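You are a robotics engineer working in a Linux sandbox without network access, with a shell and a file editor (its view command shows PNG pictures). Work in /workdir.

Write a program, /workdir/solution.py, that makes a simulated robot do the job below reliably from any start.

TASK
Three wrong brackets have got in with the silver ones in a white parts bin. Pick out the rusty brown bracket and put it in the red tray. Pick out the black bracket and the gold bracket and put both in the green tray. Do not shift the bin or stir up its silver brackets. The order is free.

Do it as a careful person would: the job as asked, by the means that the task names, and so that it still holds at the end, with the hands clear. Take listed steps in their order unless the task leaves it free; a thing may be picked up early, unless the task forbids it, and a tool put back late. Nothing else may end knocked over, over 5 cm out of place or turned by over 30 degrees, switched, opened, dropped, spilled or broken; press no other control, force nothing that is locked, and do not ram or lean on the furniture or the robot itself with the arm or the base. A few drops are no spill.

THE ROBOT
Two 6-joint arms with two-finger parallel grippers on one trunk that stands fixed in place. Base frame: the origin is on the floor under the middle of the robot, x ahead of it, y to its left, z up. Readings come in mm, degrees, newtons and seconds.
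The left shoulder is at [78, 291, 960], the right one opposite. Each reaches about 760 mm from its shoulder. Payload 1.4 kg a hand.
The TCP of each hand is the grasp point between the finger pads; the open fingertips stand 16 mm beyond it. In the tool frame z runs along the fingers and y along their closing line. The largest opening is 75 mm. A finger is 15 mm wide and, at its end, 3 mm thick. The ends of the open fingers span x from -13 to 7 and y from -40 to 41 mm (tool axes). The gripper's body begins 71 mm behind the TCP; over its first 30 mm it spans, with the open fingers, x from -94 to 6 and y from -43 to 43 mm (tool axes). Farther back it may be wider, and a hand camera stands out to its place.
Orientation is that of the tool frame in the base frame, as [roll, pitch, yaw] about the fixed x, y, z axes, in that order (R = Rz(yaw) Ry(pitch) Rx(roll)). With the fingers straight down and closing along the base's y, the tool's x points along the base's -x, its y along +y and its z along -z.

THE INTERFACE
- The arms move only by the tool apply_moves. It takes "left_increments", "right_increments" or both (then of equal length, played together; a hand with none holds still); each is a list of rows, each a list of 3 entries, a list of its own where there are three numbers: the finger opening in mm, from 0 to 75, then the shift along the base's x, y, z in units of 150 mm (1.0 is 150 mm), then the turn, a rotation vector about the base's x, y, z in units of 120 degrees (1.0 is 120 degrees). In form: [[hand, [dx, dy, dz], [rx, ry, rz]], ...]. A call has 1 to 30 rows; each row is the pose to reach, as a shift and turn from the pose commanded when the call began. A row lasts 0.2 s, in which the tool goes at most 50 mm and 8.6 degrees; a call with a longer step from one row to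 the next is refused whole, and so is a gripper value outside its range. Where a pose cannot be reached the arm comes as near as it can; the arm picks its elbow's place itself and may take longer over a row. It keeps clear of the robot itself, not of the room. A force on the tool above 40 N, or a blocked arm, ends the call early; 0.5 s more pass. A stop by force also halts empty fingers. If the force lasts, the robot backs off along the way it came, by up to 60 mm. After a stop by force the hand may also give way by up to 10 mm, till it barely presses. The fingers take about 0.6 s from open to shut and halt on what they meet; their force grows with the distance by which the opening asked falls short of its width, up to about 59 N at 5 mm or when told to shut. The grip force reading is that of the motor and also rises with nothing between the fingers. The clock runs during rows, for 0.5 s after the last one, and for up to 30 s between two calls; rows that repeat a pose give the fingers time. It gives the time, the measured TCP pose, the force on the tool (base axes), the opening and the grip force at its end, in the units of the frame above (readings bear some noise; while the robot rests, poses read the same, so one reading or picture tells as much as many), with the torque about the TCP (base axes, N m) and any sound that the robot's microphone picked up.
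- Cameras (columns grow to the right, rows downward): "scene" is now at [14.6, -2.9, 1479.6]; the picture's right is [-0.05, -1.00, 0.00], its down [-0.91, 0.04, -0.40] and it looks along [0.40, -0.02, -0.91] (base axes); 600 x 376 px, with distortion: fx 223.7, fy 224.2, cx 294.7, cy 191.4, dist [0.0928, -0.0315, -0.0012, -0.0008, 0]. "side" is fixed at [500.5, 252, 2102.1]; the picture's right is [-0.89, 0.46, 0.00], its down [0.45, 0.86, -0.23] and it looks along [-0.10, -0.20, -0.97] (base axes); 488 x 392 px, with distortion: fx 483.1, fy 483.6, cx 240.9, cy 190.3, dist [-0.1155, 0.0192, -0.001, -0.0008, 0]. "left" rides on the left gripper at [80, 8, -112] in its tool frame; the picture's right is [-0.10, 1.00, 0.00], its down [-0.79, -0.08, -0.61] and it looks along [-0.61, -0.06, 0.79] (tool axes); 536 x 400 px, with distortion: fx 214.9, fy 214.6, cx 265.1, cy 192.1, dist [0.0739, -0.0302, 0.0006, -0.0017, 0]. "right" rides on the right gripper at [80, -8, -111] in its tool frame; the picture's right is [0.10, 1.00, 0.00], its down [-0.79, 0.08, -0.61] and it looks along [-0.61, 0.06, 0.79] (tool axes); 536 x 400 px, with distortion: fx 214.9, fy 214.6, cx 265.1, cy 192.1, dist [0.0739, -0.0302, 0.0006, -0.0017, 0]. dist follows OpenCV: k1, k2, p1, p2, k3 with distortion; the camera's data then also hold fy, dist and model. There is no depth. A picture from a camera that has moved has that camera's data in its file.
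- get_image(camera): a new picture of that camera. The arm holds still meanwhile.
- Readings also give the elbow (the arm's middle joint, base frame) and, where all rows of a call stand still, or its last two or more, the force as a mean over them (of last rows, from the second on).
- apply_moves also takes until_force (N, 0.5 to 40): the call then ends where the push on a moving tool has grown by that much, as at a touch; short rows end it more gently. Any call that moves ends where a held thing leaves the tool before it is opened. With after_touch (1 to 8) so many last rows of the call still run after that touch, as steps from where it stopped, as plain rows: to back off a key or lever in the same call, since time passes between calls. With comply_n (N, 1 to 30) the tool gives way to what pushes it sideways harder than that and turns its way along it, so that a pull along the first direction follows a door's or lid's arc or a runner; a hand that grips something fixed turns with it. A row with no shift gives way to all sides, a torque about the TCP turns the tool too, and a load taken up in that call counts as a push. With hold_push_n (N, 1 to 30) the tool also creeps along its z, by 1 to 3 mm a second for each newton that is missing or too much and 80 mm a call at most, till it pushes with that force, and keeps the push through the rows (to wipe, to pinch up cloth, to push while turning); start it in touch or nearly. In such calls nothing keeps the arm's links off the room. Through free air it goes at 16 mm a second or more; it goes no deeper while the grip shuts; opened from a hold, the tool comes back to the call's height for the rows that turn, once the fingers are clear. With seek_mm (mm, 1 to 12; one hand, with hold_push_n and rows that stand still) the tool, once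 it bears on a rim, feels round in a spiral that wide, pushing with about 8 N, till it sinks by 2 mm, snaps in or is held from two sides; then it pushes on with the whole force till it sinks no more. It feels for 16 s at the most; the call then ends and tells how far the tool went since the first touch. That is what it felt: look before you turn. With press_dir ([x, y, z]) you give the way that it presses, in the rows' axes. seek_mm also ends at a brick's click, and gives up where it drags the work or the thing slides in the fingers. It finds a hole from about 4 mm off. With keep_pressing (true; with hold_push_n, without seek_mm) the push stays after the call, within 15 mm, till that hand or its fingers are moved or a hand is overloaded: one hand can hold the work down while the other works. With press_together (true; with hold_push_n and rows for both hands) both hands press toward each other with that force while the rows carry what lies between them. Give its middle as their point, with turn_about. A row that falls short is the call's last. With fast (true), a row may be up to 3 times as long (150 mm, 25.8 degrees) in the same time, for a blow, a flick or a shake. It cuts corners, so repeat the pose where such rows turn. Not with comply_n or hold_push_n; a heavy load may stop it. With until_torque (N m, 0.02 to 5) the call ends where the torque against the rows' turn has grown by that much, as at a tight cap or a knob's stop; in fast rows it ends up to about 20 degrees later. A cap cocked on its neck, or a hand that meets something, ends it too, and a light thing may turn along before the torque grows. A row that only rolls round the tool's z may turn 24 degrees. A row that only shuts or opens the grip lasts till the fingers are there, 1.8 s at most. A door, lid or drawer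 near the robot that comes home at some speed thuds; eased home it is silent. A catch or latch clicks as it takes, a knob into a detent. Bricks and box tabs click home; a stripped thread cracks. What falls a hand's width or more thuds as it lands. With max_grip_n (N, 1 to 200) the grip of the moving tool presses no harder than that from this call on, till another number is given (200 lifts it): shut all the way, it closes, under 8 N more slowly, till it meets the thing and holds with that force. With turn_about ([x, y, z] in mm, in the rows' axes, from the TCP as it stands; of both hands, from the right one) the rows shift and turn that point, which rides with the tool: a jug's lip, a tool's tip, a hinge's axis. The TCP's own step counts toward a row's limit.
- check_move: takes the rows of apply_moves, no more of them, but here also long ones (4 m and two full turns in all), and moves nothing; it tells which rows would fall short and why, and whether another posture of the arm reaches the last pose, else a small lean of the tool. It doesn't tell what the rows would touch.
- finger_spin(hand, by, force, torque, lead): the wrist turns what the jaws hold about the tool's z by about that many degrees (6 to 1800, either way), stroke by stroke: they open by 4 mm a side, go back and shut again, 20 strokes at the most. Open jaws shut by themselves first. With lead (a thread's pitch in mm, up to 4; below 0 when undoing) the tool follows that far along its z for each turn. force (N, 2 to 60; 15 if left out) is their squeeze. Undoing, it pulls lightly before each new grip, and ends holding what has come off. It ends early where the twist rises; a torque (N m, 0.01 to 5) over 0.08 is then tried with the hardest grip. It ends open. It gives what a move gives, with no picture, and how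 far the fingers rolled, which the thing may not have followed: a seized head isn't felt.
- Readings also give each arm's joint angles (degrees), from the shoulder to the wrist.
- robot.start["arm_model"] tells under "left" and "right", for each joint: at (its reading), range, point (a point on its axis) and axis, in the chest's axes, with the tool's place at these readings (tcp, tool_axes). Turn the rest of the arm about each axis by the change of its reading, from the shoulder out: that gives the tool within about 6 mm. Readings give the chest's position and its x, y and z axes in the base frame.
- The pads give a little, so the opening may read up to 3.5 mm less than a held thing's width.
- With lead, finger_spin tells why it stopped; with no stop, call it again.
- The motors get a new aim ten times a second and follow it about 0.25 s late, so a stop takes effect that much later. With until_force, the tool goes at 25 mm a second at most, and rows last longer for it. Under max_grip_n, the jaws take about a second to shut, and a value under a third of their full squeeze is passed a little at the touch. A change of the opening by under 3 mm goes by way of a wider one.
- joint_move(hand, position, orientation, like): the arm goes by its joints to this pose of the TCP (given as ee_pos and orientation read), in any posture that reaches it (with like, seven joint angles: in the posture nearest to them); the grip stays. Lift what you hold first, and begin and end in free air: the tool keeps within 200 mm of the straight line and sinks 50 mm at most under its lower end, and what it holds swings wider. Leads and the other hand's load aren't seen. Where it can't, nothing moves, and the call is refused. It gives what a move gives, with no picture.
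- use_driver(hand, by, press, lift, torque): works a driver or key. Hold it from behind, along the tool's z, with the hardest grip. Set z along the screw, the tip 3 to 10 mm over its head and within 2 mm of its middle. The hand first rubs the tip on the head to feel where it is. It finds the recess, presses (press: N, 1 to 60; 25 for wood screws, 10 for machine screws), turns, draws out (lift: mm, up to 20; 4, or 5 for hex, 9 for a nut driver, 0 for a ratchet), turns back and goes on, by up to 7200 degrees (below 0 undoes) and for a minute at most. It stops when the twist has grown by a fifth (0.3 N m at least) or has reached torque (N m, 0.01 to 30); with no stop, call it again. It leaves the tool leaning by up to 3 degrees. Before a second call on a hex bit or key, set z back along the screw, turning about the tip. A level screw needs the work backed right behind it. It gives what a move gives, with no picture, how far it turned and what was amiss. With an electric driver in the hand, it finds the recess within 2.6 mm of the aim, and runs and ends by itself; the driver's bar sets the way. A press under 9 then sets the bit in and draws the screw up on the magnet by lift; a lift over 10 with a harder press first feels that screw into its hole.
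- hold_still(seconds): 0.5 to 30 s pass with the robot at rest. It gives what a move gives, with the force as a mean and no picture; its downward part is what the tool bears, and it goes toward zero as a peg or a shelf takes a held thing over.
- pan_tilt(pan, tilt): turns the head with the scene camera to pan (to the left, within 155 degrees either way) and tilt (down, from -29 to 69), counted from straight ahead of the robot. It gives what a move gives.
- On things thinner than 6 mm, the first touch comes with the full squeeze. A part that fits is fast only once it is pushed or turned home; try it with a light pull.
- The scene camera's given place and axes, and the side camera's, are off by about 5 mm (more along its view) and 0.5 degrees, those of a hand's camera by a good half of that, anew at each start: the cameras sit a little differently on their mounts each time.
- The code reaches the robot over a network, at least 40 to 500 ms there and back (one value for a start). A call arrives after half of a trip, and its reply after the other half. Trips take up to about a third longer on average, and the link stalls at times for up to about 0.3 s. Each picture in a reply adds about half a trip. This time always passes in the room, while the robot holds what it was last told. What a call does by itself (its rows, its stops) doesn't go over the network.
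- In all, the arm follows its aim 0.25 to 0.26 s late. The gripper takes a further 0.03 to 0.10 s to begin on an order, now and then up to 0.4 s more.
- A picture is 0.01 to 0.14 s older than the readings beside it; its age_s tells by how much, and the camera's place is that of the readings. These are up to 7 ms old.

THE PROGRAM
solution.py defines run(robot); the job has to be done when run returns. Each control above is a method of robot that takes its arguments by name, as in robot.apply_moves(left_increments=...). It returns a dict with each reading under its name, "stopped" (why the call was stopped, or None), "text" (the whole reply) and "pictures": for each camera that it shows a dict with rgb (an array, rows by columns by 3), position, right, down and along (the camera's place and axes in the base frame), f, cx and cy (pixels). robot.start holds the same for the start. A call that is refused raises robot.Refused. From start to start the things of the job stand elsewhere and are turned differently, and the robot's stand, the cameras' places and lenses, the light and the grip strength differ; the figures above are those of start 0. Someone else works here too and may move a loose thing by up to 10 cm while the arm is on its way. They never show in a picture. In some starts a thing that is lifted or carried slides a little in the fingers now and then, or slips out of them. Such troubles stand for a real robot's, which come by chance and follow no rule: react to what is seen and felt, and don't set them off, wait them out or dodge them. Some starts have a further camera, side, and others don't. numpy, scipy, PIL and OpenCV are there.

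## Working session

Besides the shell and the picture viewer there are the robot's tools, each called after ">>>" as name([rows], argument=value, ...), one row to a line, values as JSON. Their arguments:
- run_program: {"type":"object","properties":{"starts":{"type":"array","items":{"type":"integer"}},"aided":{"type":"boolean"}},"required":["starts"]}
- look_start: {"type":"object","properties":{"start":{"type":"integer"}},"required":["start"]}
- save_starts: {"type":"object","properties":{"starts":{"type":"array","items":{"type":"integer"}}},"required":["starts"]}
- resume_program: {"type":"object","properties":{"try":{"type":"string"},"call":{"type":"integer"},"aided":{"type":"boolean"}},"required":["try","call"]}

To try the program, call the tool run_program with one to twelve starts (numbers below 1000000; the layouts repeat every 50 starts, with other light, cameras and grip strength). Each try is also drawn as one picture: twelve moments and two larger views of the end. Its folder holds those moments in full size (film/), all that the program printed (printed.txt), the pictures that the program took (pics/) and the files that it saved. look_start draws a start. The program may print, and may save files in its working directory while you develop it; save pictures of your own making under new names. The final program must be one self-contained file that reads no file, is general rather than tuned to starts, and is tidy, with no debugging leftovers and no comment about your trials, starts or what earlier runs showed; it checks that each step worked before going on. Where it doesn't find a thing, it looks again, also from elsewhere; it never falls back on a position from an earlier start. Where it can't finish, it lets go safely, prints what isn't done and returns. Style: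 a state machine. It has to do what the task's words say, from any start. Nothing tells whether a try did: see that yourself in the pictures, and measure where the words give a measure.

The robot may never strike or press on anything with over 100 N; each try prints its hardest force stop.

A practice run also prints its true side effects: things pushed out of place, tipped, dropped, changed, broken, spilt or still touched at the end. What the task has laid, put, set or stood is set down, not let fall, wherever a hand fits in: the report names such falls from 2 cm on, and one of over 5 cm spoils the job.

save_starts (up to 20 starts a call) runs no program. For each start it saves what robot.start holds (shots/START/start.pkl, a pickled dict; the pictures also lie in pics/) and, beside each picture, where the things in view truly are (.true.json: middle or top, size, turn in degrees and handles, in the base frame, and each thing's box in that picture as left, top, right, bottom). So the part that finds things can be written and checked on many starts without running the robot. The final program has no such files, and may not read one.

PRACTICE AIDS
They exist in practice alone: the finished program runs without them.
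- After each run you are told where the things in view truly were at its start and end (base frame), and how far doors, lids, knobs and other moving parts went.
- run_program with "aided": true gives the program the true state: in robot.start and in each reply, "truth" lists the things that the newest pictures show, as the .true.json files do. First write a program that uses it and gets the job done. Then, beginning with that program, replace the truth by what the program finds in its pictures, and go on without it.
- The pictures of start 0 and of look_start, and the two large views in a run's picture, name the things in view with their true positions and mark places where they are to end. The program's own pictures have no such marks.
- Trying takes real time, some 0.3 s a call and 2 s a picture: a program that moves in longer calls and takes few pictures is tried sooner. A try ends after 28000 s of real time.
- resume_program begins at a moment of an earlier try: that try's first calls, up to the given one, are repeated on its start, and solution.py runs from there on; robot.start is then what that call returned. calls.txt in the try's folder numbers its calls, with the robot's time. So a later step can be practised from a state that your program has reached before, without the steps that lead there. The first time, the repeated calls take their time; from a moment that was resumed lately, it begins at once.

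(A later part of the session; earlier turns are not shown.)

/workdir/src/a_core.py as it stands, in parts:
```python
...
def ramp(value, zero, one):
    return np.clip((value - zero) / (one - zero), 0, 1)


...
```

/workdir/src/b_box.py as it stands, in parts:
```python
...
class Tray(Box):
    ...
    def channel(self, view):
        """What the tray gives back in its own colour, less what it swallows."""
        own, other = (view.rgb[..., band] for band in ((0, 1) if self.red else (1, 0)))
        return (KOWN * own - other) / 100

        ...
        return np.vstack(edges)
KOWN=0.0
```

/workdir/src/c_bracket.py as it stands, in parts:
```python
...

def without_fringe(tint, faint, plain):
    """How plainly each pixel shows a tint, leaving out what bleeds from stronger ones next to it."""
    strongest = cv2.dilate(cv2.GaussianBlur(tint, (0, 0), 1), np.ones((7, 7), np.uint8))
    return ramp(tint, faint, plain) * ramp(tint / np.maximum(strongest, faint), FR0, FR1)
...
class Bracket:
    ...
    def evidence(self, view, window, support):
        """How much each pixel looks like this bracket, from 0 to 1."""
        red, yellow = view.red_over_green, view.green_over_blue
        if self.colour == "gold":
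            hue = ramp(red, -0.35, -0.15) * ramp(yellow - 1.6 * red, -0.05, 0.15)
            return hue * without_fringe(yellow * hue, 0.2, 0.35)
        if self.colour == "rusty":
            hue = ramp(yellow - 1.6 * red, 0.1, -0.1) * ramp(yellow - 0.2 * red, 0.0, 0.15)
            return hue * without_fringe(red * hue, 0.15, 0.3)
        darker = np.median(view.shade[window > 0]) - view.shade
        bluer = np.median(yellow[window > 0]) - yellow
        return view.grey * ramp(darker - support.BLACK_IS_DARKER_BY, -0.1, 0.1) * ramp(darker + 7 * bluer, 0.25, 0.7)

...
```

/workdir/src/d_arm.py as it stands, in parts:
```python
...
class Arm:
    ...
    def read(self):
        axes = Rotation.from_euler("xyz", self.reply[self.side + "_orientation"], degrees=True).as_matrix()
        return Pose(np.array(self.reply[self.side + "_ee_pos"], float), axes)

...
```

```bash
cd /workdir; cat src/e_job.py
```

```text
# ---------------------------------------------------------------- plans

@dataclass
class Reach:
    """A way to bring the fingertips down on a spot."""
    spot: Spot
    yaw: float          # of the hand, from the spot's
    lean: float
    opening: float

    def pose(self, gap):
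        return self.spot.frame @ tip_pose(gap * UP - 2 * heading(self.yaw), tool_axes(self.yaw, self.lean))

    @property
    def overhead(self):
        return TRAVEL_Z - self.spot.frame.at[2]

    def option(self, cost, obstacles, load=np.empty((0, 3))):
        """This reach as an option for Arm.cheapest, the dearer the nearer it comes to an obstacle."""
        points = self.pose(0).place(np.vstack([hand_points(self.opening), load]))
        room = min(obstacle.clearance(points) for obstacle in obstacles)
        if room < -3:
            return []
        return [(cost + 3 * max(5 - room, 0) + 0.5 * max(15 - room, 0), [self.pose(self.overhead), self.pose(0)], self)]


@dataclass
class Lead:
    """Points on a support, in its axes, where a bracket has yet to be looked for."""
    support: Support
    points: np.ndarray
    looks: int = 3
    close: bool = False     # they surround a bracket that was seen in part


def in_plain_view(points, camera, boxes):
    """Which points a hand's camera shows on the near side of its fingers."""
    x, y, z = camera.local(points).T
    plain = (np.abs(x) < 0.9 * z) & (-0.8 * z < y) & (y < -0.1 * z)
    return plain & ~np.any([box.hides(points, camera.at) for box in boxes], axis=0)


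def lookout_options(arm, lead, boxes):
    """Poses of the hand from which to view a lead, the cheaper the more of it they show."""
    points = lead.support.frame.place(lead.points)
    middle = points.mean(axis=0)
    options = []
    for swing, lean, extra, aim in product((0, -30, 30), (5, 15, 25, 35), (0, 40, 80), (6, 14, 22)):
        yaw = bearing(middle - arm.base) + swing
        pose = tip_pose((TRAVEL_Z + extra) * UP, tool_axes(yaw, lean))
        eye = pose.place(arm.mount.at)
        back = (eye[2] - middle[2]) * np.tan(np.radians(lean + aim))
        pose = pose.shifted((middle - back * heading(yaw) - eye) * [1, 1, 0])
        shown = in_plain_view(points, pose @ arm.mount, boxes).mean()
        if shown > 0.2:
            options.append((40 * (1 - shown) + 0.04 * extra + 0.02 * abs(swing) + 0.1 * abs(lean - 15), [pose], pose))
    return options


def grip_options(bracket, obstacles):
    """Grips across the bracket or, at a price, on its ends; one that failed costs more."""
    options = []
    for yaw, slack, lean in product((0, 90, 180, 270), (11, 7), range(6, 43, 3)):
        endwise = yaw % 180 != 0
        reach = Reach(bracket.spot, yaw, lean, (34 if endwise else 14) + slack)
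        pose = reach.pose(0)
        failures = sum(distance(pose.at, failed.at) < 12 and abs(pose.axes[:, 1] @ failed.axes[:, 1]) > 0.8
                       for failed in bracket.failed_grips)
        options += reach.option(12 * endwise + 8 * (slack < 11) + 0.2 * abs(lean - 15) + 8 * failures, obstacles)
    return options


def set_down_options(arm, support, obstacles, load, grip, leave_room):
    """Ways to set a load down on a support, if possible with the lean at which it was gripped."""
    radial = bearing(support.frame.at - arm.base) - support.yaw
    options = []
    for x, y, swing, lean in product((-22, 0, 22), (-6, 0, 6), (0, -20, 20, -40, 40), range(6, 43, 6)):
        reach = Reach(Spot(support, np.array([x, y], float), radial + swing), 0, lean, grip.opening)
        cost = 0.2 * abs(lean - grip.lean) + 0.04 * abs(swing) + 0.1 * np.hypot(x, y) + 20 * (leave_room and x == 0)
        options += reach.option(cost, obstacles, load)
    return options


# ---------------------------------------------------------------- the job

class State(Enum):
    SURVEY = auto()         # find the bin and the trays
    CHOOSE = auto()         # the next bracket, and the arm for it
    LOOK_OUT = auto()       # bring the camera to where the bracket may be
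    INSPECT = auto()        # is it there? In its tray, it is done
    APPROACH = auto()
    DESCEND = auto()
    GRIP = auto()
    CARRY = auto()
    LOWER = auto()
    RELEASE = auto()
    RECOVER = auto()        # after a setback
    FINISH = auto()
    END = auto()


class Job:
    PATIENCE = 8            # setbacks with one bracket till it is given up

    def __init__(self, robot):
        self.robot = robot
        self.arms = [Arm(robot, side) for side in ("left", "right")]
        self.bin, red, green = Bin("bin"), Tray("red"), Tray("green")
        self.all_boxes = [self.bin, red, green]
        self.brackets = [Bracket("rusty", red), Bracket("gold", green), Bracket("black", green)]
        self.bracket, self.arm = self.brackets[0], self.arms[0]
        self.leads = []
        self.reach = None       # the one under way
        self.held_by = None     # the reach by which the bracket in the hand was gripped ...
        self.load = None        # ... and that bracket's outline, tool axes

    def run(self):
        state = State.SURVEY
        while state is not State.END:
            try:
                state = getattr(self, state.name.lower())()
            except (Setback, self.robot.Refused) as trouble:
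                self.bracket.troubles.append(str(trouble))
                stuck = len(self.bracket.troubles) > 2 * self.PATIENCE
                state = State.FINISH if stuck else State.RECOVER

    @property
    def boxes(self):
        """Those that have been found."""
        return [box for box in self.all_boxes if box.xy is not None]

    def obstacles(self):
        return self.boxes + [other.spot for other in self.brackets if other.done]

    def worth_trying(self, bracket):
        return not bracket.done and len(bracket.troubles) <= self.PATIENCE and bracket.tray.xy is not None

    # Finding things

    def overviews(self):
        """Views of the bench, from ever other places."""
        first_pan = self.robot.start["head pan, tilt"][0]
        for swing, pan in ((45, first_pan), (0, first_pan + 40), (85, first_pan - 40)):
            for arm in self.arms:
                arm.park(swing)
            self.robot.pan_tilt(pan=pan, tilt=58)
            for camera in ("scene", "side"):
                if camera in self.robot.start["pictures"]:
                    yield View(self.robot.get_image(camera=camera)["pictures"][camera])
            for arm in self.arms:
                yield arm.look()

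    def survey(self):
        points = grid(range(-100, 800, SEEK_STEP), range(-900, 900, SEEK_STEP), [0])[:, :2]
        nearest = np.min([distance(points, arm.base) for arm in self.arms], axis=0)
        points = points[(150 < nearest) & (nearest < REACH) & (distance(points, [0, 0]) > 250)]
        for view in self.overviews():
            for box in self.all_boxes:
                if box.certainty < 1:
                    box.seek(view, points)
            if all(box.certainty >= 1 for box in self.all_boxes):
                break
        if self.bin.xy is None:
            return State.FINISH
        for box in self.boxes:
            box.certainty = 1.0
        return State.CARRY if self.arm.holding else State.CHOOSE

    def see(self, support):
        """A picture from the hand, with the arm's pose corrected by the support or by a box near it."""
        view = self.arm.look()
        if isinstance(support, Patch):
            box = min(self.boxes, key=lambda each: distance(each.xy, self.arm.tip))
            if in_plain_view(box.frame.place(corners(*box.OUTER, box.HEIGHT)), view.pose, []).sum() > 2:
                self.arm.locate(view, box)
        elif not self.arm.locate(view, support):
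            support.certainty = 0.0 if self.arm.is_high else 1.0
            raise Setback(f"the {support.name} was not where it had been seen")
        return view

    def search_round(self, spot):
        """Lists where to look for the bracket: first the spot's own support, then what is near."""
        middle = spot.frame.at[:2]
        patches = [Patch(middle + shift[:2], self.boxes) for shift in grid(*[(0, -140, 140)] * 2, [0])]
        others = [each for each in self.boxes + patches if distance(each.xy, middle) < 220]
        others.sort(key=lambda each: (each is not spot.support, distance(each.xy, middle) - each.FLOOR[0]))
        self.leads = [Lead(each, each.floor_points()) for each in others]

    def choose(self):
        for bracket in filter(self.worth_trying, self.brackets):
            bracket.spot = bracket.spot or Spot(self.bin, np.zeros(2), 0.0)
            ends = np.array([bracket.spot.frame.at[:2], bracket.tray.xy])
            arms = [arm for arm in self.arms if arm not in bracket.unfit_arms and distance(ends[0], arm.base) < REACH]
            if arms:
                self.bracket, self.arm = bracket, min(arms, key=lambda arm: distance(ends, arm.base).max())
                for arm in self.arms:
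                    if arm is not self.arm:
                        arm.park()
                self.search_round(bracket.spot)
                return State.LOOK_OUT
        return State.FINISH

    def give_way(self, reason):
        """Leaves the bracket to the other arm."""
        self.bracket.unfit_arms.append(self.arm)
        raise Setback(f"the {self.arm.side} arm {reason}")

    def look_out(self):
        while self.leads:
            pose = self.arm.cheapest(lookout_options(self.arm, self.leads[0], self.boxes))
            if pose is not None:
                self.arm.travel(pose, WIDE_OPEN)
                return State.INSPECT
            self.leads.pop(0)
        self.give_way("didn't find it")

    def inspect(self):
        bracket, lead = self.bracket, self.leads.pop(0)
        view = self.see(lead.support)
        found = bracket.sight(view, lead.support)
        if found is None:
            unseen = ~in_plain_view(lead.support.frame.place(lead.points), view.pose, self.boxes)
            if unseen.sum() > 2 and lead.looks > 1:
                self.leads.insert(0, Lead(lead.support, lead.points[unseen], lead.looks - 1))
            return State.LOOK_OUT
        bracket.spot = Spot(lead.support, found.xy, found.yaw)
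        if lead.support is bracket.tray and bracket.may_stay:
            bracket.done = True
            return State.CHOOSE
        if found.whole or lead.close:
            return State.APPROACH
        surround = lead.support.frame.local(bracket.spot.frame.place(ring(28, 12, 2, 5)))
        self.leads.insert(0, Lead(lead.support, surround, 1, close=True))
        return State.LOOK_OUT

    # Going to a spot

    def miss(self, gap):
        return np.linalg.norm(self.arm.tip - self.reach.pose(gap).place(TIP))

    def follow(self, view):
        """Makes sure that the bracket still lies at its spot, and refines that; lengthwise only if all of it shows."""
        spot = self.bracket.spot
        window = spot.support.window(view) * view.clear
        if sample(window, view.project(spot.frame.place(Bracket.OUTLINE + 4 * UP))[None]).mean() < 0.6:
            return
        found = self.bracket.sight(view, spot.support, near=spot)
        if found is None:
            raise Setback("it was not where it had been seen")
        turned = wrap(found.yaw - spot.yaw, 180)
        across = heading(spot.yaw + 90)[:2]
        shift = found.xy - spot.xy if found.whole else across * (across @ (found.xy - spot.xy))
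        if abs(turned) > 20 or (not found.whole and np.linalg.norm(shift) > 6):
            raise Setback("it had moved")
        spot.xy, spot.yaw = spot.xy + shift, spot.yaw + turned

    def go_over(self, options):
        """Brings the hand over the spot of the best reach, planning anew where the picture shows it elsewhere."""
        for _ in range(4):
            self.reach = reach = self.arm.cheapest(options())
            if reach is None:
                return False
            self.arm.travel(reach.pose(reach.overhead), None if self.arm.holding else reach.opening)
            view = self.see(reach.spot.support)
            if not self.arm.holding:
                self.follow(view)
            if self.miss(reach.overhead) < 14:
                return True
        raise Setback("the hand didn't get over its goal")

    def steer(self, gap, tolerance):
        """Brings the fingertips to a gap over the spot, looking after each move."""
        for _ in range(3):
            self.arm.move(self.reach.pose(gap), np.clip(gap / 2, 6, 16))
            view = self.see(self.reach.spot.support)
            if gap > 10 and not self.arm.holding:
                self.follow(view)
            if self.miss(gap) < tolerance:
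                return
            if self.miss(gap) > 4 * tolerance:
                break
        raise Setback("the hand didn't get down to its goal")

    # Picking up

    def approach(self):
        bracket = self.bracket
        bracket.may_stay = bracket.spot.support is bracket.tray     # it fell in: one try to set it down properly
        if not self.go_over(lambda: grip_options(bracket, self.obstacles())):
            if bracket.may_stay:
                return State.CHOOSE
            self.give_way("can't grip it")
        return State.DESCEND

    def descend(self):
        self.steer(32, 6)
        self.steer(13, 3)
        self.bracket.failed_grips.append(self.reach.pose(0))
        if isinstance(self.reach.spot.support, Patch):
            self.arm.move(self.reach.pose(-2 - 2 * len(self.bracket.failed_grips)), 5)      # no box tells the height
        else:
            self.steer(0, 3.5)
        return State.GRIP

    def grip(self):
        arm, reach = self.arm, self.reach
        self.held_by = reach
        self.load = reach.pose(0).local(reach.spot.frame.place(Bracket.OUTLINE))
        arm.grip(0)
        if not reach.opening - 20 < arm.width < reach.opening - 5:
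            arm.grip(reach.opening)
            raise Setback("the grip missed")
        self.bracket.failed_grips.clear()
        self.bracket.may_stay = False
        arm.lift()
        return State.CARRY

    # Setting down

    def check_hold(self):
        if not self.arm.holding:
            raise Setback("it slipped out of the fingers")

    def carry(self):
        def toward(support):
            more = any(other.tray is support and other is not self.bracket for other in waiting)
            return self.go_over(
                lambda: set_down_options(self.arm, support, self.obstacles(), self.load, self.held_by, more))

        self.check_hold()
        waiting = list(filter(self.worth_trying, self.brackets))
        if not (self.bracket in waiting and toward(self.bracket.tray)):
            self.bracket.unfit_arms.append(self.arm)
            before_bin = self.bin.xy - 120 * heading(bearing(self.bin.xy))[:2]
            if not toward(Patch(before_bin, self.boxes)):
                raise Setback("there was no place to set it down")
        return State.LOWER

    def lower(self):
        lowest = (self.reach.pose(0).place(self.load)[:, 2] - self.reach.spot.frame.at[2]).min()
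        self.check_hold()
        self.steer(36, 6)
        self.steer(14 - lowest, 4)
        self.arm.move(self.reach.pose(2.5 - lowest), 5)
        self.check_hold()
        return State.RELEASE

    def release(self):
        bracket, spot = self.bracket, self.reach.spot
        bracket.spot, bracket.may_stay = spot, True
        self.arm.grip(self.arm.width + 9)
        self.arm.lift()
        if spot.support is not bracket.tray:
            return State.CHOOSE
        self.search_round(spot)
        return State.INSPECT

    # Troubles and the end

    def recover(self):
        arm = self.arm
        arm.grip(arm.opening)
        if arm.opening == 0 and not arm.holding:
            below = [box for box in self.boxes if (np.abs(box.frame.local(arm.tip)[:2]) < box.OUTER).all()]
            support = below[0] if below else Patch(arm.tip[:2], self.boxes)
            self.bracket.spot = Spot(support, support.frame.local(arm.tip)[:2], 0.0)
            arm.opening = self.held_by.opening
        arm.lift()
        if any(box.certainty < 1 for box in self.boxes) or self.bin.xy is None:
            return State.SURVEY
        return State.CARRY if arm.holding else State.CHOOSE

    def finish(self):
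        for arm in self.arms:
            try:
                arm.park()
            except (Setback, self.robot.Refused) as trouble:
                print(f"The {arm.side} hand is not drawn back: {trouble}")
        for box in self.all_boxes:
            if box.xy is None:
                print(f"The {box.name} was not found.")
        for bracket in self.brackets:
            if not bracket.done:
                print(f"Not done: the {bracket.colour} bracket is not known to be in the {bracket.tray.name}.",
                      *bracket.troubles[-1:])
        return State.END


def run(robot):
    Job(robot).run()
```

```bash
cd /workdir; cat dev/wrap.py dev/data.py dev/mk.sh; ls dev runs; cat dev/t15.py dev/t16.py
```

```text
# ======== development wrapper
import pickle as _pk, time as _tm, traceback as _tb
_run = run
NOTES = []; TRACE = []
def say(*a):
    TRACE.append('%3d ' % (len(REC.log) - 1) + ' '.join(str(x) for x in a))
class _Rec:
    def __init__(s, r): s._r = r; s.start = r.start; s.Refused = r.Refused; s.log = [('start', {}, r.start)]; s.hook = None
    def __getattr__(s, n):
        f = getattr(s._r, n)
        def g(**k):
            if s.hook: k = s.hook(n, k) or k
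            try: o = f(**k)
            except s.Refused as e:
                say('REFUSED', n, e); raise
            s.log.append((n, k, o))
            if n == 'check_move' and 'every row is in reach' not in o['text']: say('   check:', o['text'][:150].replace('\n', ' '))
            elif o.get('stopped') or 'out of reach' in o['text']: say('   STOP', o.get('stopped'), [l for l in o['text'].split('\n') if not l.startswith(('left_', 'right_', 'clock', 'chest', 'head'))])
            elif 'sound' in o['text'] or 'heard' in o['text']: say('   SOUND', [l for l in o['text'].split('\n') if 'sound' in l or 'heard' in l])
            return o
        return g
def _spy(cls, name, after):
    f = getattr(cls, name)
    def g(self, *a, **k):
        o = f(self, *a, **k); after(self, o, *a, **k); return o
    setattr(cls, name, g)
_r1 = lambda v: np.round(v, 1).tolist()
def _state(name):
    f = getattr(Job, name)
    def g(self):
        globals()['JOB'] = self
        say(name.upper(), self.bracket.colour, self.arm.side, 'w', self.arm.width)
        try: return f(self)
        except (Setback, self.robot.Refused) as e:
            say('SETBACK', e); print('SETBACK', len(REC.log), name, self.bracket.colour, e); raise
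    setattr(Job, name, g)
for _s in State:
    if _s is not State.END: _state(_s.name.lower())
_FITS = []
_spy(Arm, '_fit', lambda s, o, *a: _FITS.append(round(o[0], 2)))
def _loc(a, ok, view, box):
    say('   locate', box.name, ok, _FITS[:], 'box', _r1(box.xy), _r1(box.yaw), 'tip', _r1(box.frame.local(a.tip) - box.FLOOR_Z * UP), 'lvl', _r1(turn_of(a.level)[:2]), _r1(a.rise), 'J', _r1(a.angles), 'F', a.reply[a.side + '_contact_force'])
    NOTES.append(dict(tag=JOB.bracket.colour, i=len(REC.log) - 1, side=a.side, pose=(a.pose.at, a.pose.axes), mount=(a.mount.at, a.mount.axes), width=a.width, ok=ok, box=(box.name, box.xy, box.yaw), fits=_FITS[:], holding=a.holding))
    _FITS.clear()
_spy(Arm, 'locate', _loc)
_spy(Arm, '_calibrate', lambda a, o, v: say('   calib', a.side, a.calibrated, _r1(a.mount.at)))
def _sight(b, o, view, support, near=None):
    say('   sight', b.colour, support.name, near is not None, o and (round(o.contrast, 2), bool(o.whole), _r1(o.xy), _r1(o.yaw)))
    SIGHTS.append(dict(i=len(REC.log) - 1, colour=b.colour, support=(support.name, support.xy, support.yaw), pose=(view.pose.at, view.pose.axes), side=JOB.arm.side, tool=(JOB.arm.pose.at, JOB.arm.pose.axes), width=JOB.arm.width, near=near and (near.xy, near.yaw), found=o and (o.contrast, o.whole, o.xy, o.yaw), done=[k.colour for k in JOB.brackets if k.done], boxes=[(x.name, x.xy, x.yaw) for x in JOB.boxes]))
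SIGHTS = []
_spy(Bracket, 'sight', _sight)
_spy(Box, 'seek', lambda b, o, *a: say('   seek', b.name, round(b.certainty, 2), b.xy is not None and _r1(b.xy), _r1(b.yaw)))
def _plan(a, o, options):
    if isinstance(o, Reach): say('   plan', len(options), 'cost', [round(c, 1) for c, _, p in options if p is o], o.spot.support.name, _r1(o.spot.xy), _r1(o.spot.yaw), 'yaw', o.yaw, 'lean', o.lean, 'open', o.opening)
    elif o is None: say('   plan NONE', len(options))
    else: say('   look', len(options), 'cost', [round(c, 1) for c, _, p in options if p is o], _r1(o.place(TIP)), 'lean', _r1(np.degrees(np.arccos(-o.axes[2, 2]))))
_spy(Arm, 'cheapest', _plan)
def _slim(r):
    return r
def run(robot):
    rec = _Rec(robot); globals()['REC'] = rec; t = _tm.process_time()
    if 'HOOK' in globals(): rec.hook = HOOK
    try: _run(rec)
    except Exception:
        say(_tb.format_exc()); raise
    finally:
        open('trace.txt', 'w').write('\n'.join(TRACE) + '\n')
        _pk.dump((rec.log, NOTES, SIGHTS), open('log.pkl', 'wb'))
        print('calls', len(rec.log), 'cpu', round(_tm.process_time() - t), 'done', [b.done for b in JOB.brackets])
import pickle,sys,glob,time
exec(''.join(open(f).read() for f in sorted(glob.glob('src/[a-e]_*.py'))))
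np.set_printoptions(suppress=True,precision=1,linewidth=200)
def load(run): return pickle.load(open(f'runs/{run}/log.pkl','rb'))
def mkbox(name,xy,yaw,boxes=()):
    b=Bin('bin') if name=='bin' else Patch(xy,[mkbox(*x) for x in boxes]) if name=='bench' else Tray('green' if name in('pass tray','green tray') else 'red')
    b.xy,b.yaw=xy,yaw; return b
def noteview(log,n):
    v=View(log[n['i']][2]['pictures'][n['side']]); tool=Pose(*n['pose']); v.pose=tool@Pose(*n['mount'])
    v.clear-=cv2.dilate(v.covered_by(*map(tool.place,hand_parts(n['width']))),np.ones((3,3),np.uint8))
    return v,mkbox(*n['box'])
def sightview(log,s):
    v=View(log[s['i']][2]['pictures'][s['side']]); tool=Pose(*s['tool']); v.pose=Pose(*s['pose'])
    v.clear-=cv2.dilate(v.covered_by(*map(tool.place,hand_parts(s['width']))),np.ones((3,3),np.uint8))
    return v,mkbox(*s['support'],s['boxes'])
NAMES={'rusty':'rusty bracket','gold':'yellow zinc bracket','black':'black bracket'}
def tile(ims,w,path='dev/m.png'):
    ims=list(ims)
    while len(ims)%w: ims.append(ims[0]*0)
    cv2.imwrite(path,np.vstack([np.hstack(ims[i:i+w]) for i in range(0,len(ims),w)]))
def big(v,k=3,gain=1.0): return cv2.resize(np.clip(v.rgb[...,::-1]*gain,0,255).astype(np.uint8),None,fx=k,fy=k,interpolation=cv2.INTER_CUBIC)
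def dots(im,px,k,col,r=1):
    for p in px: cv2.circle(im,tuple(np.round((p+0.5)*k-0.5).astype(int).tolist()),r,col,-1)
def crop(im,c,w,h):
    x=int(np.clip(c[0]-w/2,0,im.shape[1]-w)); y=int(np.clip(c[1]-h/2,0,im.shape[0]-h)); return im[y:y+h,x:x+w].copy()
def drawfit(v,b,k=3):
    cam=b.frame.inverse()@v.pose; f=EdgeFit(v,b.channel(v),cam,cam.at,[1e-3]*6,b.LEAST_STEP); e=b.edges(cam)
    marks,normals,vis,found=f._measure(e,2); px=v.pixels(cam.local(e[:,:3])); miss=np.abs(((px-marks)*normals).sum(1))
    im=big(v,k,1.3); good=found&(miss<1)
    dots(im,px[good],k,(0,255,0)); dots(im,px[vis&~good&(e[:,6]!=0)],k,(0,0,255),2); dots(im,px[vis&~good&(e[:,6]==0)],k,(255,255,0))
    return im,px.mean(0)*k
cd /workdir; cat src/[a-e]_*.py dev/wrap.py $@ > solution.py; python -c "import ast;ast.parse(open('solution.py').read())"
dev:
an1.py
an2.py
base.py
calls.py
data.py
exp1.py
exp2.py
fing.pkl
fing.py
fit0.py
gather.py
gather_full.py
kin.py
lib.py
m.png
m2.png
m2.py
mk.sh
mont.py
seq.py
summ.py
t1.py
t10.py
t11.py
t12.py
t13.py
t14.py
t15.py
t16.py
t17.py
t18.py
t19.py
t2.py
t3.py
t4.py
t5.py
t6.py
t7.py
t8.py
t9.py
trayd.pkl
vis.py
wrap.py

runs:
004_start0
005_start0
005_start4
006_start11
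006_start6
006_start9
007_start0
008_start1
008_start10
008_start15
008_start2
008_start27
008_start28
008_start3
008_start39
008_start5
008_start8
009_start10
010_start10
011_start10
012_start0
012_start10
012_start28
013_start51
013_start52
013_start55
013_start65
013_start74
013_start89
from data import *
ims=[]
for a in sys.argv[1:]:
    run,i=a.split(':'); log,N,S=load(run)
    s=[s for s in S if s['i']==int(i)][0]; v,b=sightview(log,s); w=b.window(v)*v.clear
    c=v.project(b.frame.place([0,0,b.FLOOR_Z]))*3
    ims.append(crop(big(v,3,1.5),c,450,420))
    ev=np.dstack([Bracket(k,None).evidence(v,w,b)*(0.4+0.6*w) for k in ('black','gold','rusty')])
    ims.append(crop(cv2.resize((ev*255).astype(np.uint8),None,fx=3,fy=3),c,450,420))
tile(ims,4)
from data import *
ims=[]; L={}
for a in sys.argv[1:]:
    run,i=a.split(':'); log,N,S=L.setdefault(run,None) or load(run); L[run]=(log,N,S)
    n=[n for n in N if n['i']==int(i)][0]; v,b=noteview(log,n); im,c=drawfit(v,b,2); im=crop(im,c,640,520); cv2.putText(im,a,(5,20),0,0.6,(0,255,255),2); ims.append(im)
tile(ims,3)
```

```bash
cd /workdir; ls runs/013_start74 runs/013_start74/pics | head -40; cat dev/summ.py; cat runs/013_start74/printed.txt; cat dev/t19.py; nproc; free -g
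```

```text
runs/013_start74:
calls.txt
film
film.png
log.pkl
pics
printed.txt
solution.py
trace.txt

runs/013_start74/pics:
000_left.json
000_left.png
000_right.json
000_right.png
000_scene.json
000_scene.png
000_side.json
000_side.png
008_scene.json
008_scene.png
012_right.json
012_right.png
016_right.json
016_right.png
018_right.json
018_right.png
021_right.json
021_right.png
023_right.json
023_right.png
025_right.json
025_right.png
032_right.json
032_right.png
034_right.json
034_right.png
036_right.json
036_right.png
042_right.json
import pickle, json, glob, numpy as np
def truth(s):
    T={}
    out=[]
    for f in sorted(glob.glob(f'shots/{s}/pics/*.true.json')):
        for t in json.load(open(f))['things']:
            k=(t['name'],tuple(t['centre']))
            if k not in T: T[k]=t; out.append(t)
    return out
if __name__=='__main__':
  for s in range(30,40):
    st=pickle.load(open(f'shots/{s}/start.pkl','rb'))
    print('---',s,list(st['pictures']),st['left_ee_pos'],st['right_ee_pos'],st['chest position'],st['head pan, tilt'])
    T=truth(s)
    for t in sorted(T,key=lambda t:t['name']):
        if t['name']!='steel bracket': print('   ',t['name'],t['centre'],t['size'],t['yaw'],t['tilt'],t['foot_top_z'])
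    print('    steel',sum(t['name']=='steel bracket' for t in T))
SETBACK 90 lower black the hand didn't get down to its goal
SETBACK 102 lower black the hand didn't get down to its goal
SETBACK 114 lower black the hand didn't get down to its goal
calls 130 cpu 33 done [True, True, True]
# tray channel: accuracy against the true place of the held bracket is not known, so compare shares and the pose found
from data import *
import data
V=[]
for run in sorted(glob.glob('runs/01[23]_*')):
    log,N,S=load(run[5:]); k=0
    for n in N:
        if 'tray' in n['box'][0] and n['ok'] and n['i']<130 and min(n['fits'])>0.9:
            v,b=noteview(log,n); V.append((run,n,v,b))
print(len(V)); np.set_printoptions(precision=2)
for kown in (0,0.4,0.6,0.8,1.0):
    data.KOWN=kown; res={}
    for run,n,v,b in V:
        cam=b.frame.inverse()@v.pose; tool=b.frame.inverse()@Pose(*n['pose'])
        f=EdgeFit(v,b.channel(v),cam,tool.at,np.array([9,9,5,2.5,2.5,3.5])*.5,b.LEAST_STEP); f.refine(b.edges(cam),(4,3)); sh,c=f.refine(b.edges(f.pose()),(2,2))
        fw=tool.axes[:,0]*[-1,-1,0]; fw/=np.linalg.norm(fw)
        res.setdefault((b.name[:3],'hi' if tool.at[2]>90 else 'lo'),[]).append((sh,f.change[:3]@fw,f.change[2],np.linalg.norm(f.change[3:5])))
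    print(kown)
    for k,r in sorted(res.items()): r=np.array(r); print('  ',k,len(r),'share mean %.2f min %.2f'%(r[:,0].mean(),r[:,0].min()),'fwd,z,tilt mean',r[:,1:].mean(0),'sd',r[:,1:].std(0))
2
               total        used        free      shared  buff/cache   available
Mem:               3           0           3           0           0           3
Swap:              0           0           0
```

```bash
cd /workdir; cut -c1-230 runs/013_start74/trace.txt | sed -n 1,140p
```

```text
  0 SURVEY rusty left w 75.0
  6    seek bin 1.11 [451.8, 27.0] 0.4
  6    seek red tray 1.49 [566.4, -194.0] -8.9
  6    seek green tray 1.44 [340.6, 264.0] 8.3
  6 CHOOSE rusty left w 75.0
  6 LOOK_OUT rusty right w 75.0
  7    look 108 cost [np.float64(0.6)] [436.1, 7.0, 888.0] lean 15.0
  8 INSPECT rusty right w 75.0
  9    calib right True [78.0, -6.5, -109.3]
  9    locate bin True [0.92] box [444.3, 25.5] -2.3 tip [-8.1, -19.5, 68.7] lvl [-1.9, 1.3] -1.5 J [39.2, 48.5, 51.1, 67.4, 82.2, -29.7] F [-5.1, -5.5, -1.4]
  9    sight rusty bin False (np.float64(0.87), True, [-24.2, 27.2], -1.2)
  9 APPROACH rusty right w 75.0
 10    plan 52 cost [np.float64(11.2)] bin [-24.2, 27.2] -1.2 yaw 0 lean 18 open 25
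 12    locate bin True [1.0] box [446.1, 25.2] -2.1 tip [-28.5, 26.8, 69.5] lvl [-3.2, 0.7] -1.6 J [45.2, 49.7, 49.1, 67.0, 103.1, 47.4] F [-4.0, -4.3, -0.8]
 12    sight rusty bin True (np.float64(0.91), False, [-22.1, 27.2], 179.7)
 12 DESCEND rusty right w 25.3
 14    locate bin True [1.0] box [448.3, 23.8] -2.1 tip [-28.5, 29.8, 32.5] lvl [-3.5, 0.6] -2.7 J [44.5, 49.0, 58.5, 57.1, 101.1, 46.1] F [3.2, 3.5, 0.0]
 14    sight rusty bin True (np.float64(0.97), False, [-25.7, 27.1], 0.6)
 16    locate bin True [0.97] box [448.4, 24.2] -2.1 tip [-27.2, 27.3, 14.3] lvl [-3.4, 0.5] -2.2 J [44.2, 49.6, 61.6, 53.3, 100.7, 44.9] F [-1.3, -1.2, 1.2]
 16    sight rusty bin True (np.float64(0.92), True, [-17.9, 27.3], -179.2)
 18    locate bin True [1.0] box [448.2, 24.1] -2.1 tip [-20.5, 27.3, 14.7] lvl [-3.6, 0.6] -2.4 J [43.6, 51.0, 58.9, 54.6, 100.3, 44.0] F [-5.4, -3.8, -1.6]
 18    sight rusty bin True (np.float64(0.97), False, [-25.3, 27.2], 0.0)
 20    locate bin True [0.96] box [447.4, 25.1] -1.8 tip [-19.4, 27.1, -0.2] lvl [-3.7, 0.7] -2.6 J [43.7, 51.4, 61.6, 51.3, 100.7, 44.7] F [-5.2, -6.3, 2.2]
 20 GRIP rusty right w 25.3
 22 CARRY rusty right w 13.1
 23    plan 315 cost [np.float64(2.5)] red tray [0.0, 0.0] 20.7 yaw 0 lean 18 open 25
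 25    locate red tray True [0.95] box [565.4, -202.5] -9.7 tip [-1.1, 8.9, 108.1] lvl [-1.9, 0.9] -0.0 J [10.6, 52.5, 44.1, 64.1, 86.3, -0.1] F [-8.2, -1.2, -1.9]
 25 LOWER rusty right w 13.1
 27    locate red tray True [0.88] box [564.3, -202.6] -10.0 tip [-0.6, 0.3, 33.1] lvl [-0.5, 2.6] -2.2 J [10.4, 51.9, 61.7, 47.0, 88.2, -0.1] F [1.4, 0.3, 0.9]
 29    locate red tray True [0.98] box [566.4, -201.1] -9.4 tip [-3.6, -3.8, 13.5] lvl [-2.1, 0.5] -1.4 J [10.9, 51.1, 68.2, 40.2, 90.1, 0.3] F [6.4, 1.1, 0.0]
 30 RELEASE rusty right w 13.1
 32 INSPECT rusty right w 22.0
 33    locate red tray True [0.95] box [566.2, -201.7] -9.5 tip [-1.3, 2.7, 106.3] lvl [-2.2, 0.5] -0.7 J [10.6, 51.8, 45.6, 63.3, 87.7, -0.4] F [1.2, 0.7, 0.6]
 33    sight rusty red tray False (np.float64(0.94), True, [-6.7, 0.3], 21.0)
 33 CHOOSE rusty right w 22.0
 34 LOOK_OUT gold left w 75.0
 35    look 108 cost [np.float64(0.6)] [422.6, 19.9, 888.0] lean 15.0
 36 INSPECT gold left w 75.0
 37    calib left True [82.7, 10.5, -115.2]
 37    locate bin True [1.0] box [451.4, 23.0] -1.2 tip [-28.6, -3.4, 72.7] lvl [-0.8, -1.6] 3.4 J [37.7, 40.0, 65.9, 61.2, 98.3, 31.6] F [-4.8, 4.1, -1.2]
 37    sight gold bin False (np.float64(0.79), False, [-21.8, -27.9], -2.6)
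 37 LOOK_OUT gold left w 75.0
 38    look 108 cost [np.float64(0.6)] [410.8, 14.1, 888.0] lean 15.0
 39 INSPECT gold left w 75.0
 40    locate bin True [0.94] box [451.0, 21.1] -1.2 tip [-39.8, -8.1, 69.2] lvl [-0.6, -0.8] 3.2 J [39.1, 40.6, 65.7, 62.2, 82.2, -29.3] F [-1.6, 1.2, 0.0]
 40    sight gold bin False (np.float64(0.69), True, [-24.3, -27.2], -0.2)
 40 APPROACH gold left w 75.0
 41    plan 52 cost [np.float64(10.4)] bin [-24.3, -27.2] -0.2 yaw 0 lean 15 open 25
 43    locate bin True [1.0] box [452.1, 23.9] -1.4 tip [-26.9, -30.4, 68.8] lvl [-0.6, -1.7] 2.7 J [40.0, 47.1, 54.3, 67.7, 99.3, 37.5] F [-5.5, 5.4, -1.6]
 43    sight gold bin True (np.float64(0.87), False, [-22.8, -27.4], -0.8)
 43 DESCEND gold left w 24.9
 45    locate bin True [1.0] box [453.2, 25.1] -1.3 tip [-27.6, -29.3, 31.4] lvl [-0.5, -1.8] 2.1 J [39.4, 48.0, 61.1, 60.6, 98.3, 36.6] F [-0.1, -0.9, 2.4]
 45    sight gold bin True (np.float64(0.91), False, [-22.6, -27.7], -0.3)
 47    locate bin True [1.0] box [453.5, 25.1] -1.3 tip [-26.3, -29.0, 13.9] lvl [-0.4, -1.7] 1.7 J [39.3, 48.7, 63.9, 57.0, 98.5, 37.1] F [-0.1, 0.4, 1.2]
 47    sight gold bin True (np.float64(0.92), False, [-22.7, -27.8], 0.5)
 49    locate bin True [0.97] box [453.4, 24.9] -1.2 tip [-26.7, -28.9, 1.6] lvl [-0.5, -1.9] 2.0 J [39.3, 49.3, 65.6, 54.7, 98.5, 37.7] F [-0.3, -0.7, 0.8]
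 49 GRIP gold left w 24.9
 51 CARRY gold left w 13.7
 52    plan 315 cost [np.float64(6.3)] green tray [-22.0, 0.0] -15.6 yaw 0 lean 12 open 25
 54    locate green tray True [0.72, 0.72, 0.72] box [334.2, 257.7] 5.8 tip [-16.4, 4.6, 102.9] lvl [-1.6, -1.7] -0.4 J [8.7, 0.3, 120.4, 48.8, 90.6, 1.4] F [3.7, -1.1, 0.8]
 54 LOWER gold left w 13.7
 56    locate green tray True [0.56, 0.84] box [329.8, 246.3] 4.9 tip [-18.2, 8.0, 35.0] lvl [-13.3, -4.7] -0.6 J [10.7, 6.4, 131.1, 32.7, 91.5, 0.7] F [-0.6, 1.2, 1.0]
 58    locate green tray True [0.8, 0.87] box [331.4, 245.8] 5.0 tip [-26.0, 0.7, 39.5] lvl [-15.5, -4.2] 3.1 J [19.7, 11.7, 125.7, 39.5, 102.8, 7.4] F [-2.9, 2.5, 0.0]
 60    locate green tray True [0.81, 0.84] box [328.5, 255.1] 6.4 tip [-20.6, -8.1, 14.1] lvl [-15.1, -9.4] 3.5 J [20.9, 16.3, 127.5, 33.9, 105.1, 8.3] F [0.2, 0.4, 3.3]
 62    locate green tray True [0.17, 0.8] box [329.4, 256.5] 5.8 tip [-25.4, -1.9, 8.7] lvl [-17.3, -7.4] -2.4 J [18.2, 19.0, 124.2, 38.5, 103.0, 7.7] F [-2.9, 1.4, 0.8]
 64    locate green tray True [0.74, 0.72] box [329.3, 253.9] 5.5 tip [-22.4, 3.4, 14.4] lvl [-17.0, -7.0] -3.4 J [19.1, 16.9, 125.2, 38.0, 105.5, 7.9] F [3.0, -0.2, -1.5]
 65 RELEASE gold left w 13.7
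 67 INSPECT gold left w 22.5
 68    locate green tray True [0.02, 0.69, 0.82, 0.42] box [342.3, 254.0] 6.2 tip [-37.1, 6.5, 110.1] lvl [-3.8, -7.0] 1.2 J [19.7, 7.1, 114.0, 59.1, 105.4, 8.2] F [-0.4, 1.0, -1.9]
 68    sight gold green tray False (np.float64(0.91), False, [-24.9, 2.7], 167.3)
 68 CHOOSE gold left w 22.5
 68 LOOK_OUT black left w 22.5
 69    look 108 cost [np.float64(1.8)] [447.6, 16.2, 888.0] lean 25.0
 70 INSPECT black left w 74.7
 71    locate bin True [0.99] box [451.4, 21.4] -1.2 tip [-5.7, -4.8, 71.9] lvl [-1.3, -1.6] 3.4 J [36.0, 42.2, 62.9, 57.7, 89.6, 1.1] F [-4.7, 4.7, -1.1]
 71    sight black bin False (np.float64(0.95), True, [-24.6, 0.2], 0.4)
 71 APPROACH black left w 74.7
 72    plan 52 cost [np.float64(1.0)] bin [-24.6, 0.2] 0.4 yaw 0 lean 15 open 25
 74    locate bin True [1.0] box [451.3, 23.3] -1.3 tip [-26.4, -1.6, 68.4] lvl [-0.7, -1.8] 3.0 J [37.3, 43.3, 61.2, 65.5, 99.1, 35.5] F [-2.2, 2.7, 0.4]
 74    sight black bin True (np.float64(0.92), False, [-23.6, -0.4], -181.3)
 74 DESCEND black left w 24.9
 76    locate bin True [1.0] box [452.6, 24.4] -1.2 tip [-28.6, -2.8, 32.3] lvl [-0.4, -1.7] 2.6 J [37.1, 43.2, 69.6, 56.4, 97.9, 33.7] F [3.5, -3.5, 0.9]
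 76    sight black bin True (np.float64(0.95), False, [-23.0, -0.3], -180.5)
 78    locate bin True [1.0] box [452.7, 24.1] -1.2 tip [-26.5, -0.9, 13.6] lvl [-0.6, -1.8] 2.8 J [36.6, 44.0, 72.6, 52.5, 97.7, 34.2] F [-0.3, -1.0, 1.8]
 78    sight black bin True (np.float64(0.81), False, [-13.6, -1.6], -185.3)
 80    locate bin True [0.96] box [451.5, 22.3] -1.5 tip [-26.4, -0.4, 1.2] lvl [-0.5, -1.8] 2.6 J [36.9, 44.9, 73.9, 49.9, 96.8, 29.5] F [1.1, -0.7, 3.3]
 80 GRIP black left w 24.9
 82 CARRY black left w 13.5
 83    plan 110 cost [np.float64(7.8)] green tray [22.0, 0.0] 4.6 yaw 0 lean 24 open 25
 85    locate green tray True [0.96] box [333.3, 262.3] 6.0 tip [29.8, -8.7, 109.2] lvl [0.3, -3.4] 6.0 J [10.4, -0.6, 122.5, 37.0, 99.0, 19.4] F [2.7, -1.1, 0.6]
 85 LOWER black left w 13.5
 87    locate green tray True [0.81, 0.81] box [334.4, 260.9] 6.1 tip [17.1, 1.9, 36.1] lvl [0.3, -3.5] 7.2 J [8.3, 6.4, 133.8, 20.6, 96.8, 17.7] F [0.5, -1.1, 1.4]
 89    locate green tray True [0.66, 0.79] box [350.8, 261.8] 6.0 tip [2.1, 1.7, 16.0] lvl [0.8, -3.3] 7.2 J [8.5, 10.0, 135.3, 15.7, 96.9, 17.7] F [0.9, -0.1, 2.0]
 89 SETBACK the hand didn't get down to its goal
 89 RECOVER black left w 13.5
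 91 CARRY black left w 13.5
 92    plan 112 cost [np.float64(7.7)] green tray [22.0, 0.0] -13.4 yaw 0 lean 24 open 25
 94    locate green tray True [0.91] box [336.6, 265.1] 5.8 tip [35.3, -5.0, 104.8] lvl [2.2, -3.7] 8.5 J [5.9, 2.3, 121.1, 35.7, 88.1, -1.1] F [-3.1, -0.2, -0.4]
 95    plan 112 cost [np.float64(7.7)] green tray [22.0, 0.0] -12.9 yaw 0 lean 24 open 25
 97    locate green tray True [0.97] box [336.2, 263.4] 5.8 tip [19.3, 1.4, 104.3] lvl [1.8, -3.5] 7.8 J [4.7, -1.0, 124.4, 36.2, 86.6, -1.5] F [2.1, -1.9, 0.2]
 97 LOWER black left w 13.4
 99    locate green tray True [0.88] box [333.8, 259.4] 5.5 tip [21.8, 4.9, 35.0] lvl [0.6, -3.1] 7.0 J [5.0, 6.9, 133.7, 19.1, 87.3, -0.9] F [0.3, 0.7, 2.0]
101    locate green tray True [0.68, 0.78] box [353.9, 260.3] 2.5 tip [-0.6, 3.8, 20.1] lvl [5.0, -6.4] 11.8 J [6.7, 9.2, 136.7, 13.3, 88.9, -0.1] F [0.5, 0.9, 2.2]
101 SETBACK the hand didn't get down to its goal
101 RECOVER black left w 13.4
103 CARRY black left w 13.4
104    plan 115 cost [np.float64(7.4)] green tray [22.0, 0.0] -10.1 yaw 0 lean 24 open 25
106    locate green tray True [0.82, 0.97, 0.97] box [337.6, 261.4] 5.2 tip [34.3, -4.7, 99.3] lvl [0.6, -4.4] 6.9 J [3.6, 5.4, 118.5, 38.2, 83.1, -1.6] F [-3.1, -0.8, 0.1]
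107    plan 112 cost [np.float64(7.7)] green tray [22.0, 0.0] -13.1 yaw 0 lean 24 open 25
109    locate green tray True [1.0] box [336.1, 261.2] 5.5 tip [21.5, 1.6, 106.1] lvl [0.7, -3.9] 7.1 J [6.0, -0.6, 123.2, 37.1, 88.4, -1.2] F [2.8, -0.6, 0.3]
109 LOWER black left w 13.4
111    locate green tray True [0.92] box [333.9, 259.2] 5.7 tip [20.7, 1.3, 34.8] lvl [0.5, -2.8] 6.8 J [6.4, 7.0, 133.4, 19.5, 88.4, -0.6] F [0.3, 1.0, 2.0]
113    locate green tray True [0.74, 0.83] box [354.9, 257.7] 4.8 tip [0.1, 4.8, 21.2] lvl [1.5, -7.2] 13.0 J [6.8, 9.3, 136.8, 12.9, 88.9, -0.4] F [-0.7, 0.2, 2.0]
113 SETBACK the hand didn't get down to its goal
113 RECOVER black left w 13.4
115 CARRY black left w 13.4
116    plan 112 cost [np.float64(7.7)] green tray [22.0, 0.0] -12.9 yaw 0 lean 24 open 25
118    locate green tray True [0.97] box [346.9, 260.4] 4.8 tip [25.9, -3.5, 106.3] lvl [1.1, -6.0] 15.0 J [6.0, 6.6, 117.0, 39.6, 87.1, -1.2] F [-2.8, 0.0, -1.1]
118 LOWER black left w 13.4
120    locate green tray True [0.95] box [345.9, 259.2] 5.4 tip [19.8, 1.7, 34.7] lvl [2.2, -4.4] 14.0 J [5.9, 12.0, 129.1, 21.2, 87.6, -1.4] F [1.0, -0.7, 1.9]
122    locate green tray True [0.72, 0.73] box [349.1, 261.4] 5.6 tip [16.2, -2.0, 13.3] lvl [0.6, -8.0] 11.2 J [5.5, 13.3, 133.3, 13.7, 86.7, -0.9] F [-0.6, -1.1, 2.4]
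124    locate green tray True [0.7, 0.69] box [348.4, 260.8] 5.7 tip [19.5, 0.8, 15.8] lvl [0.5, -7.9] 11.0 J [5.9, 16.2, 127.7, 20.5, 88.1, -0.9] F [-5.4, 1.7, 1.2]
125 RELEASE black left w 13.4
127 INSPECT black left w 22.8
128    locate green tray True [0.81, 0.85, 0.85, 0.47] box [360.2, 268.7] 4.5 tip [8.4, -4.7, 105.8] lvl [3.6, -8.8] 11.1 J [5.9, 5.4, 117.5, 40.5, 88.4, -0.6] F [-0.2, -0.2, -2.3]
128    sight black green tray False (np.float64(0.71), True, [28.1, 1.0], -13.2)
128 CHOOSE black left w 22.8
128 FINISH black left w 22.8
```

```bash
cd /workdir; python - <<'E'
import re
s=open('src/b_box.py').read()
s=s.replace("(KOWN * own - other)","(0.55 * own - other)").replace("KOWN=0.0\n","").replace("KOWN=0.0","")
open('src/b_box.py','w').write(s)
s=open('src/c_bracket.py').read()
i=s.index('def without_fringe'); j=s.index('@dataclass\nclass Spot')
s=s[:i]+s[j:]
s=s.replace("hue * without_fringe(yellow * hue, 0.2, 0.35)","hue * ramp(yellow * hue, 0.2, 0.35)").replace("hue * without_fringe(red * hue, 0.15, 0.3)","hue * ramp(red * hue, 0.15, 0.3)")
open('src/c_bracket.py','w').write(s)
E
PYTHONPATH=$PYTHONPATH:dev python dev/t16.py 013_start74:54 013_start74:58 013_start74:62 013_start74:87 013_start74:89 013_start74:113
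```

```text
(no output)
```

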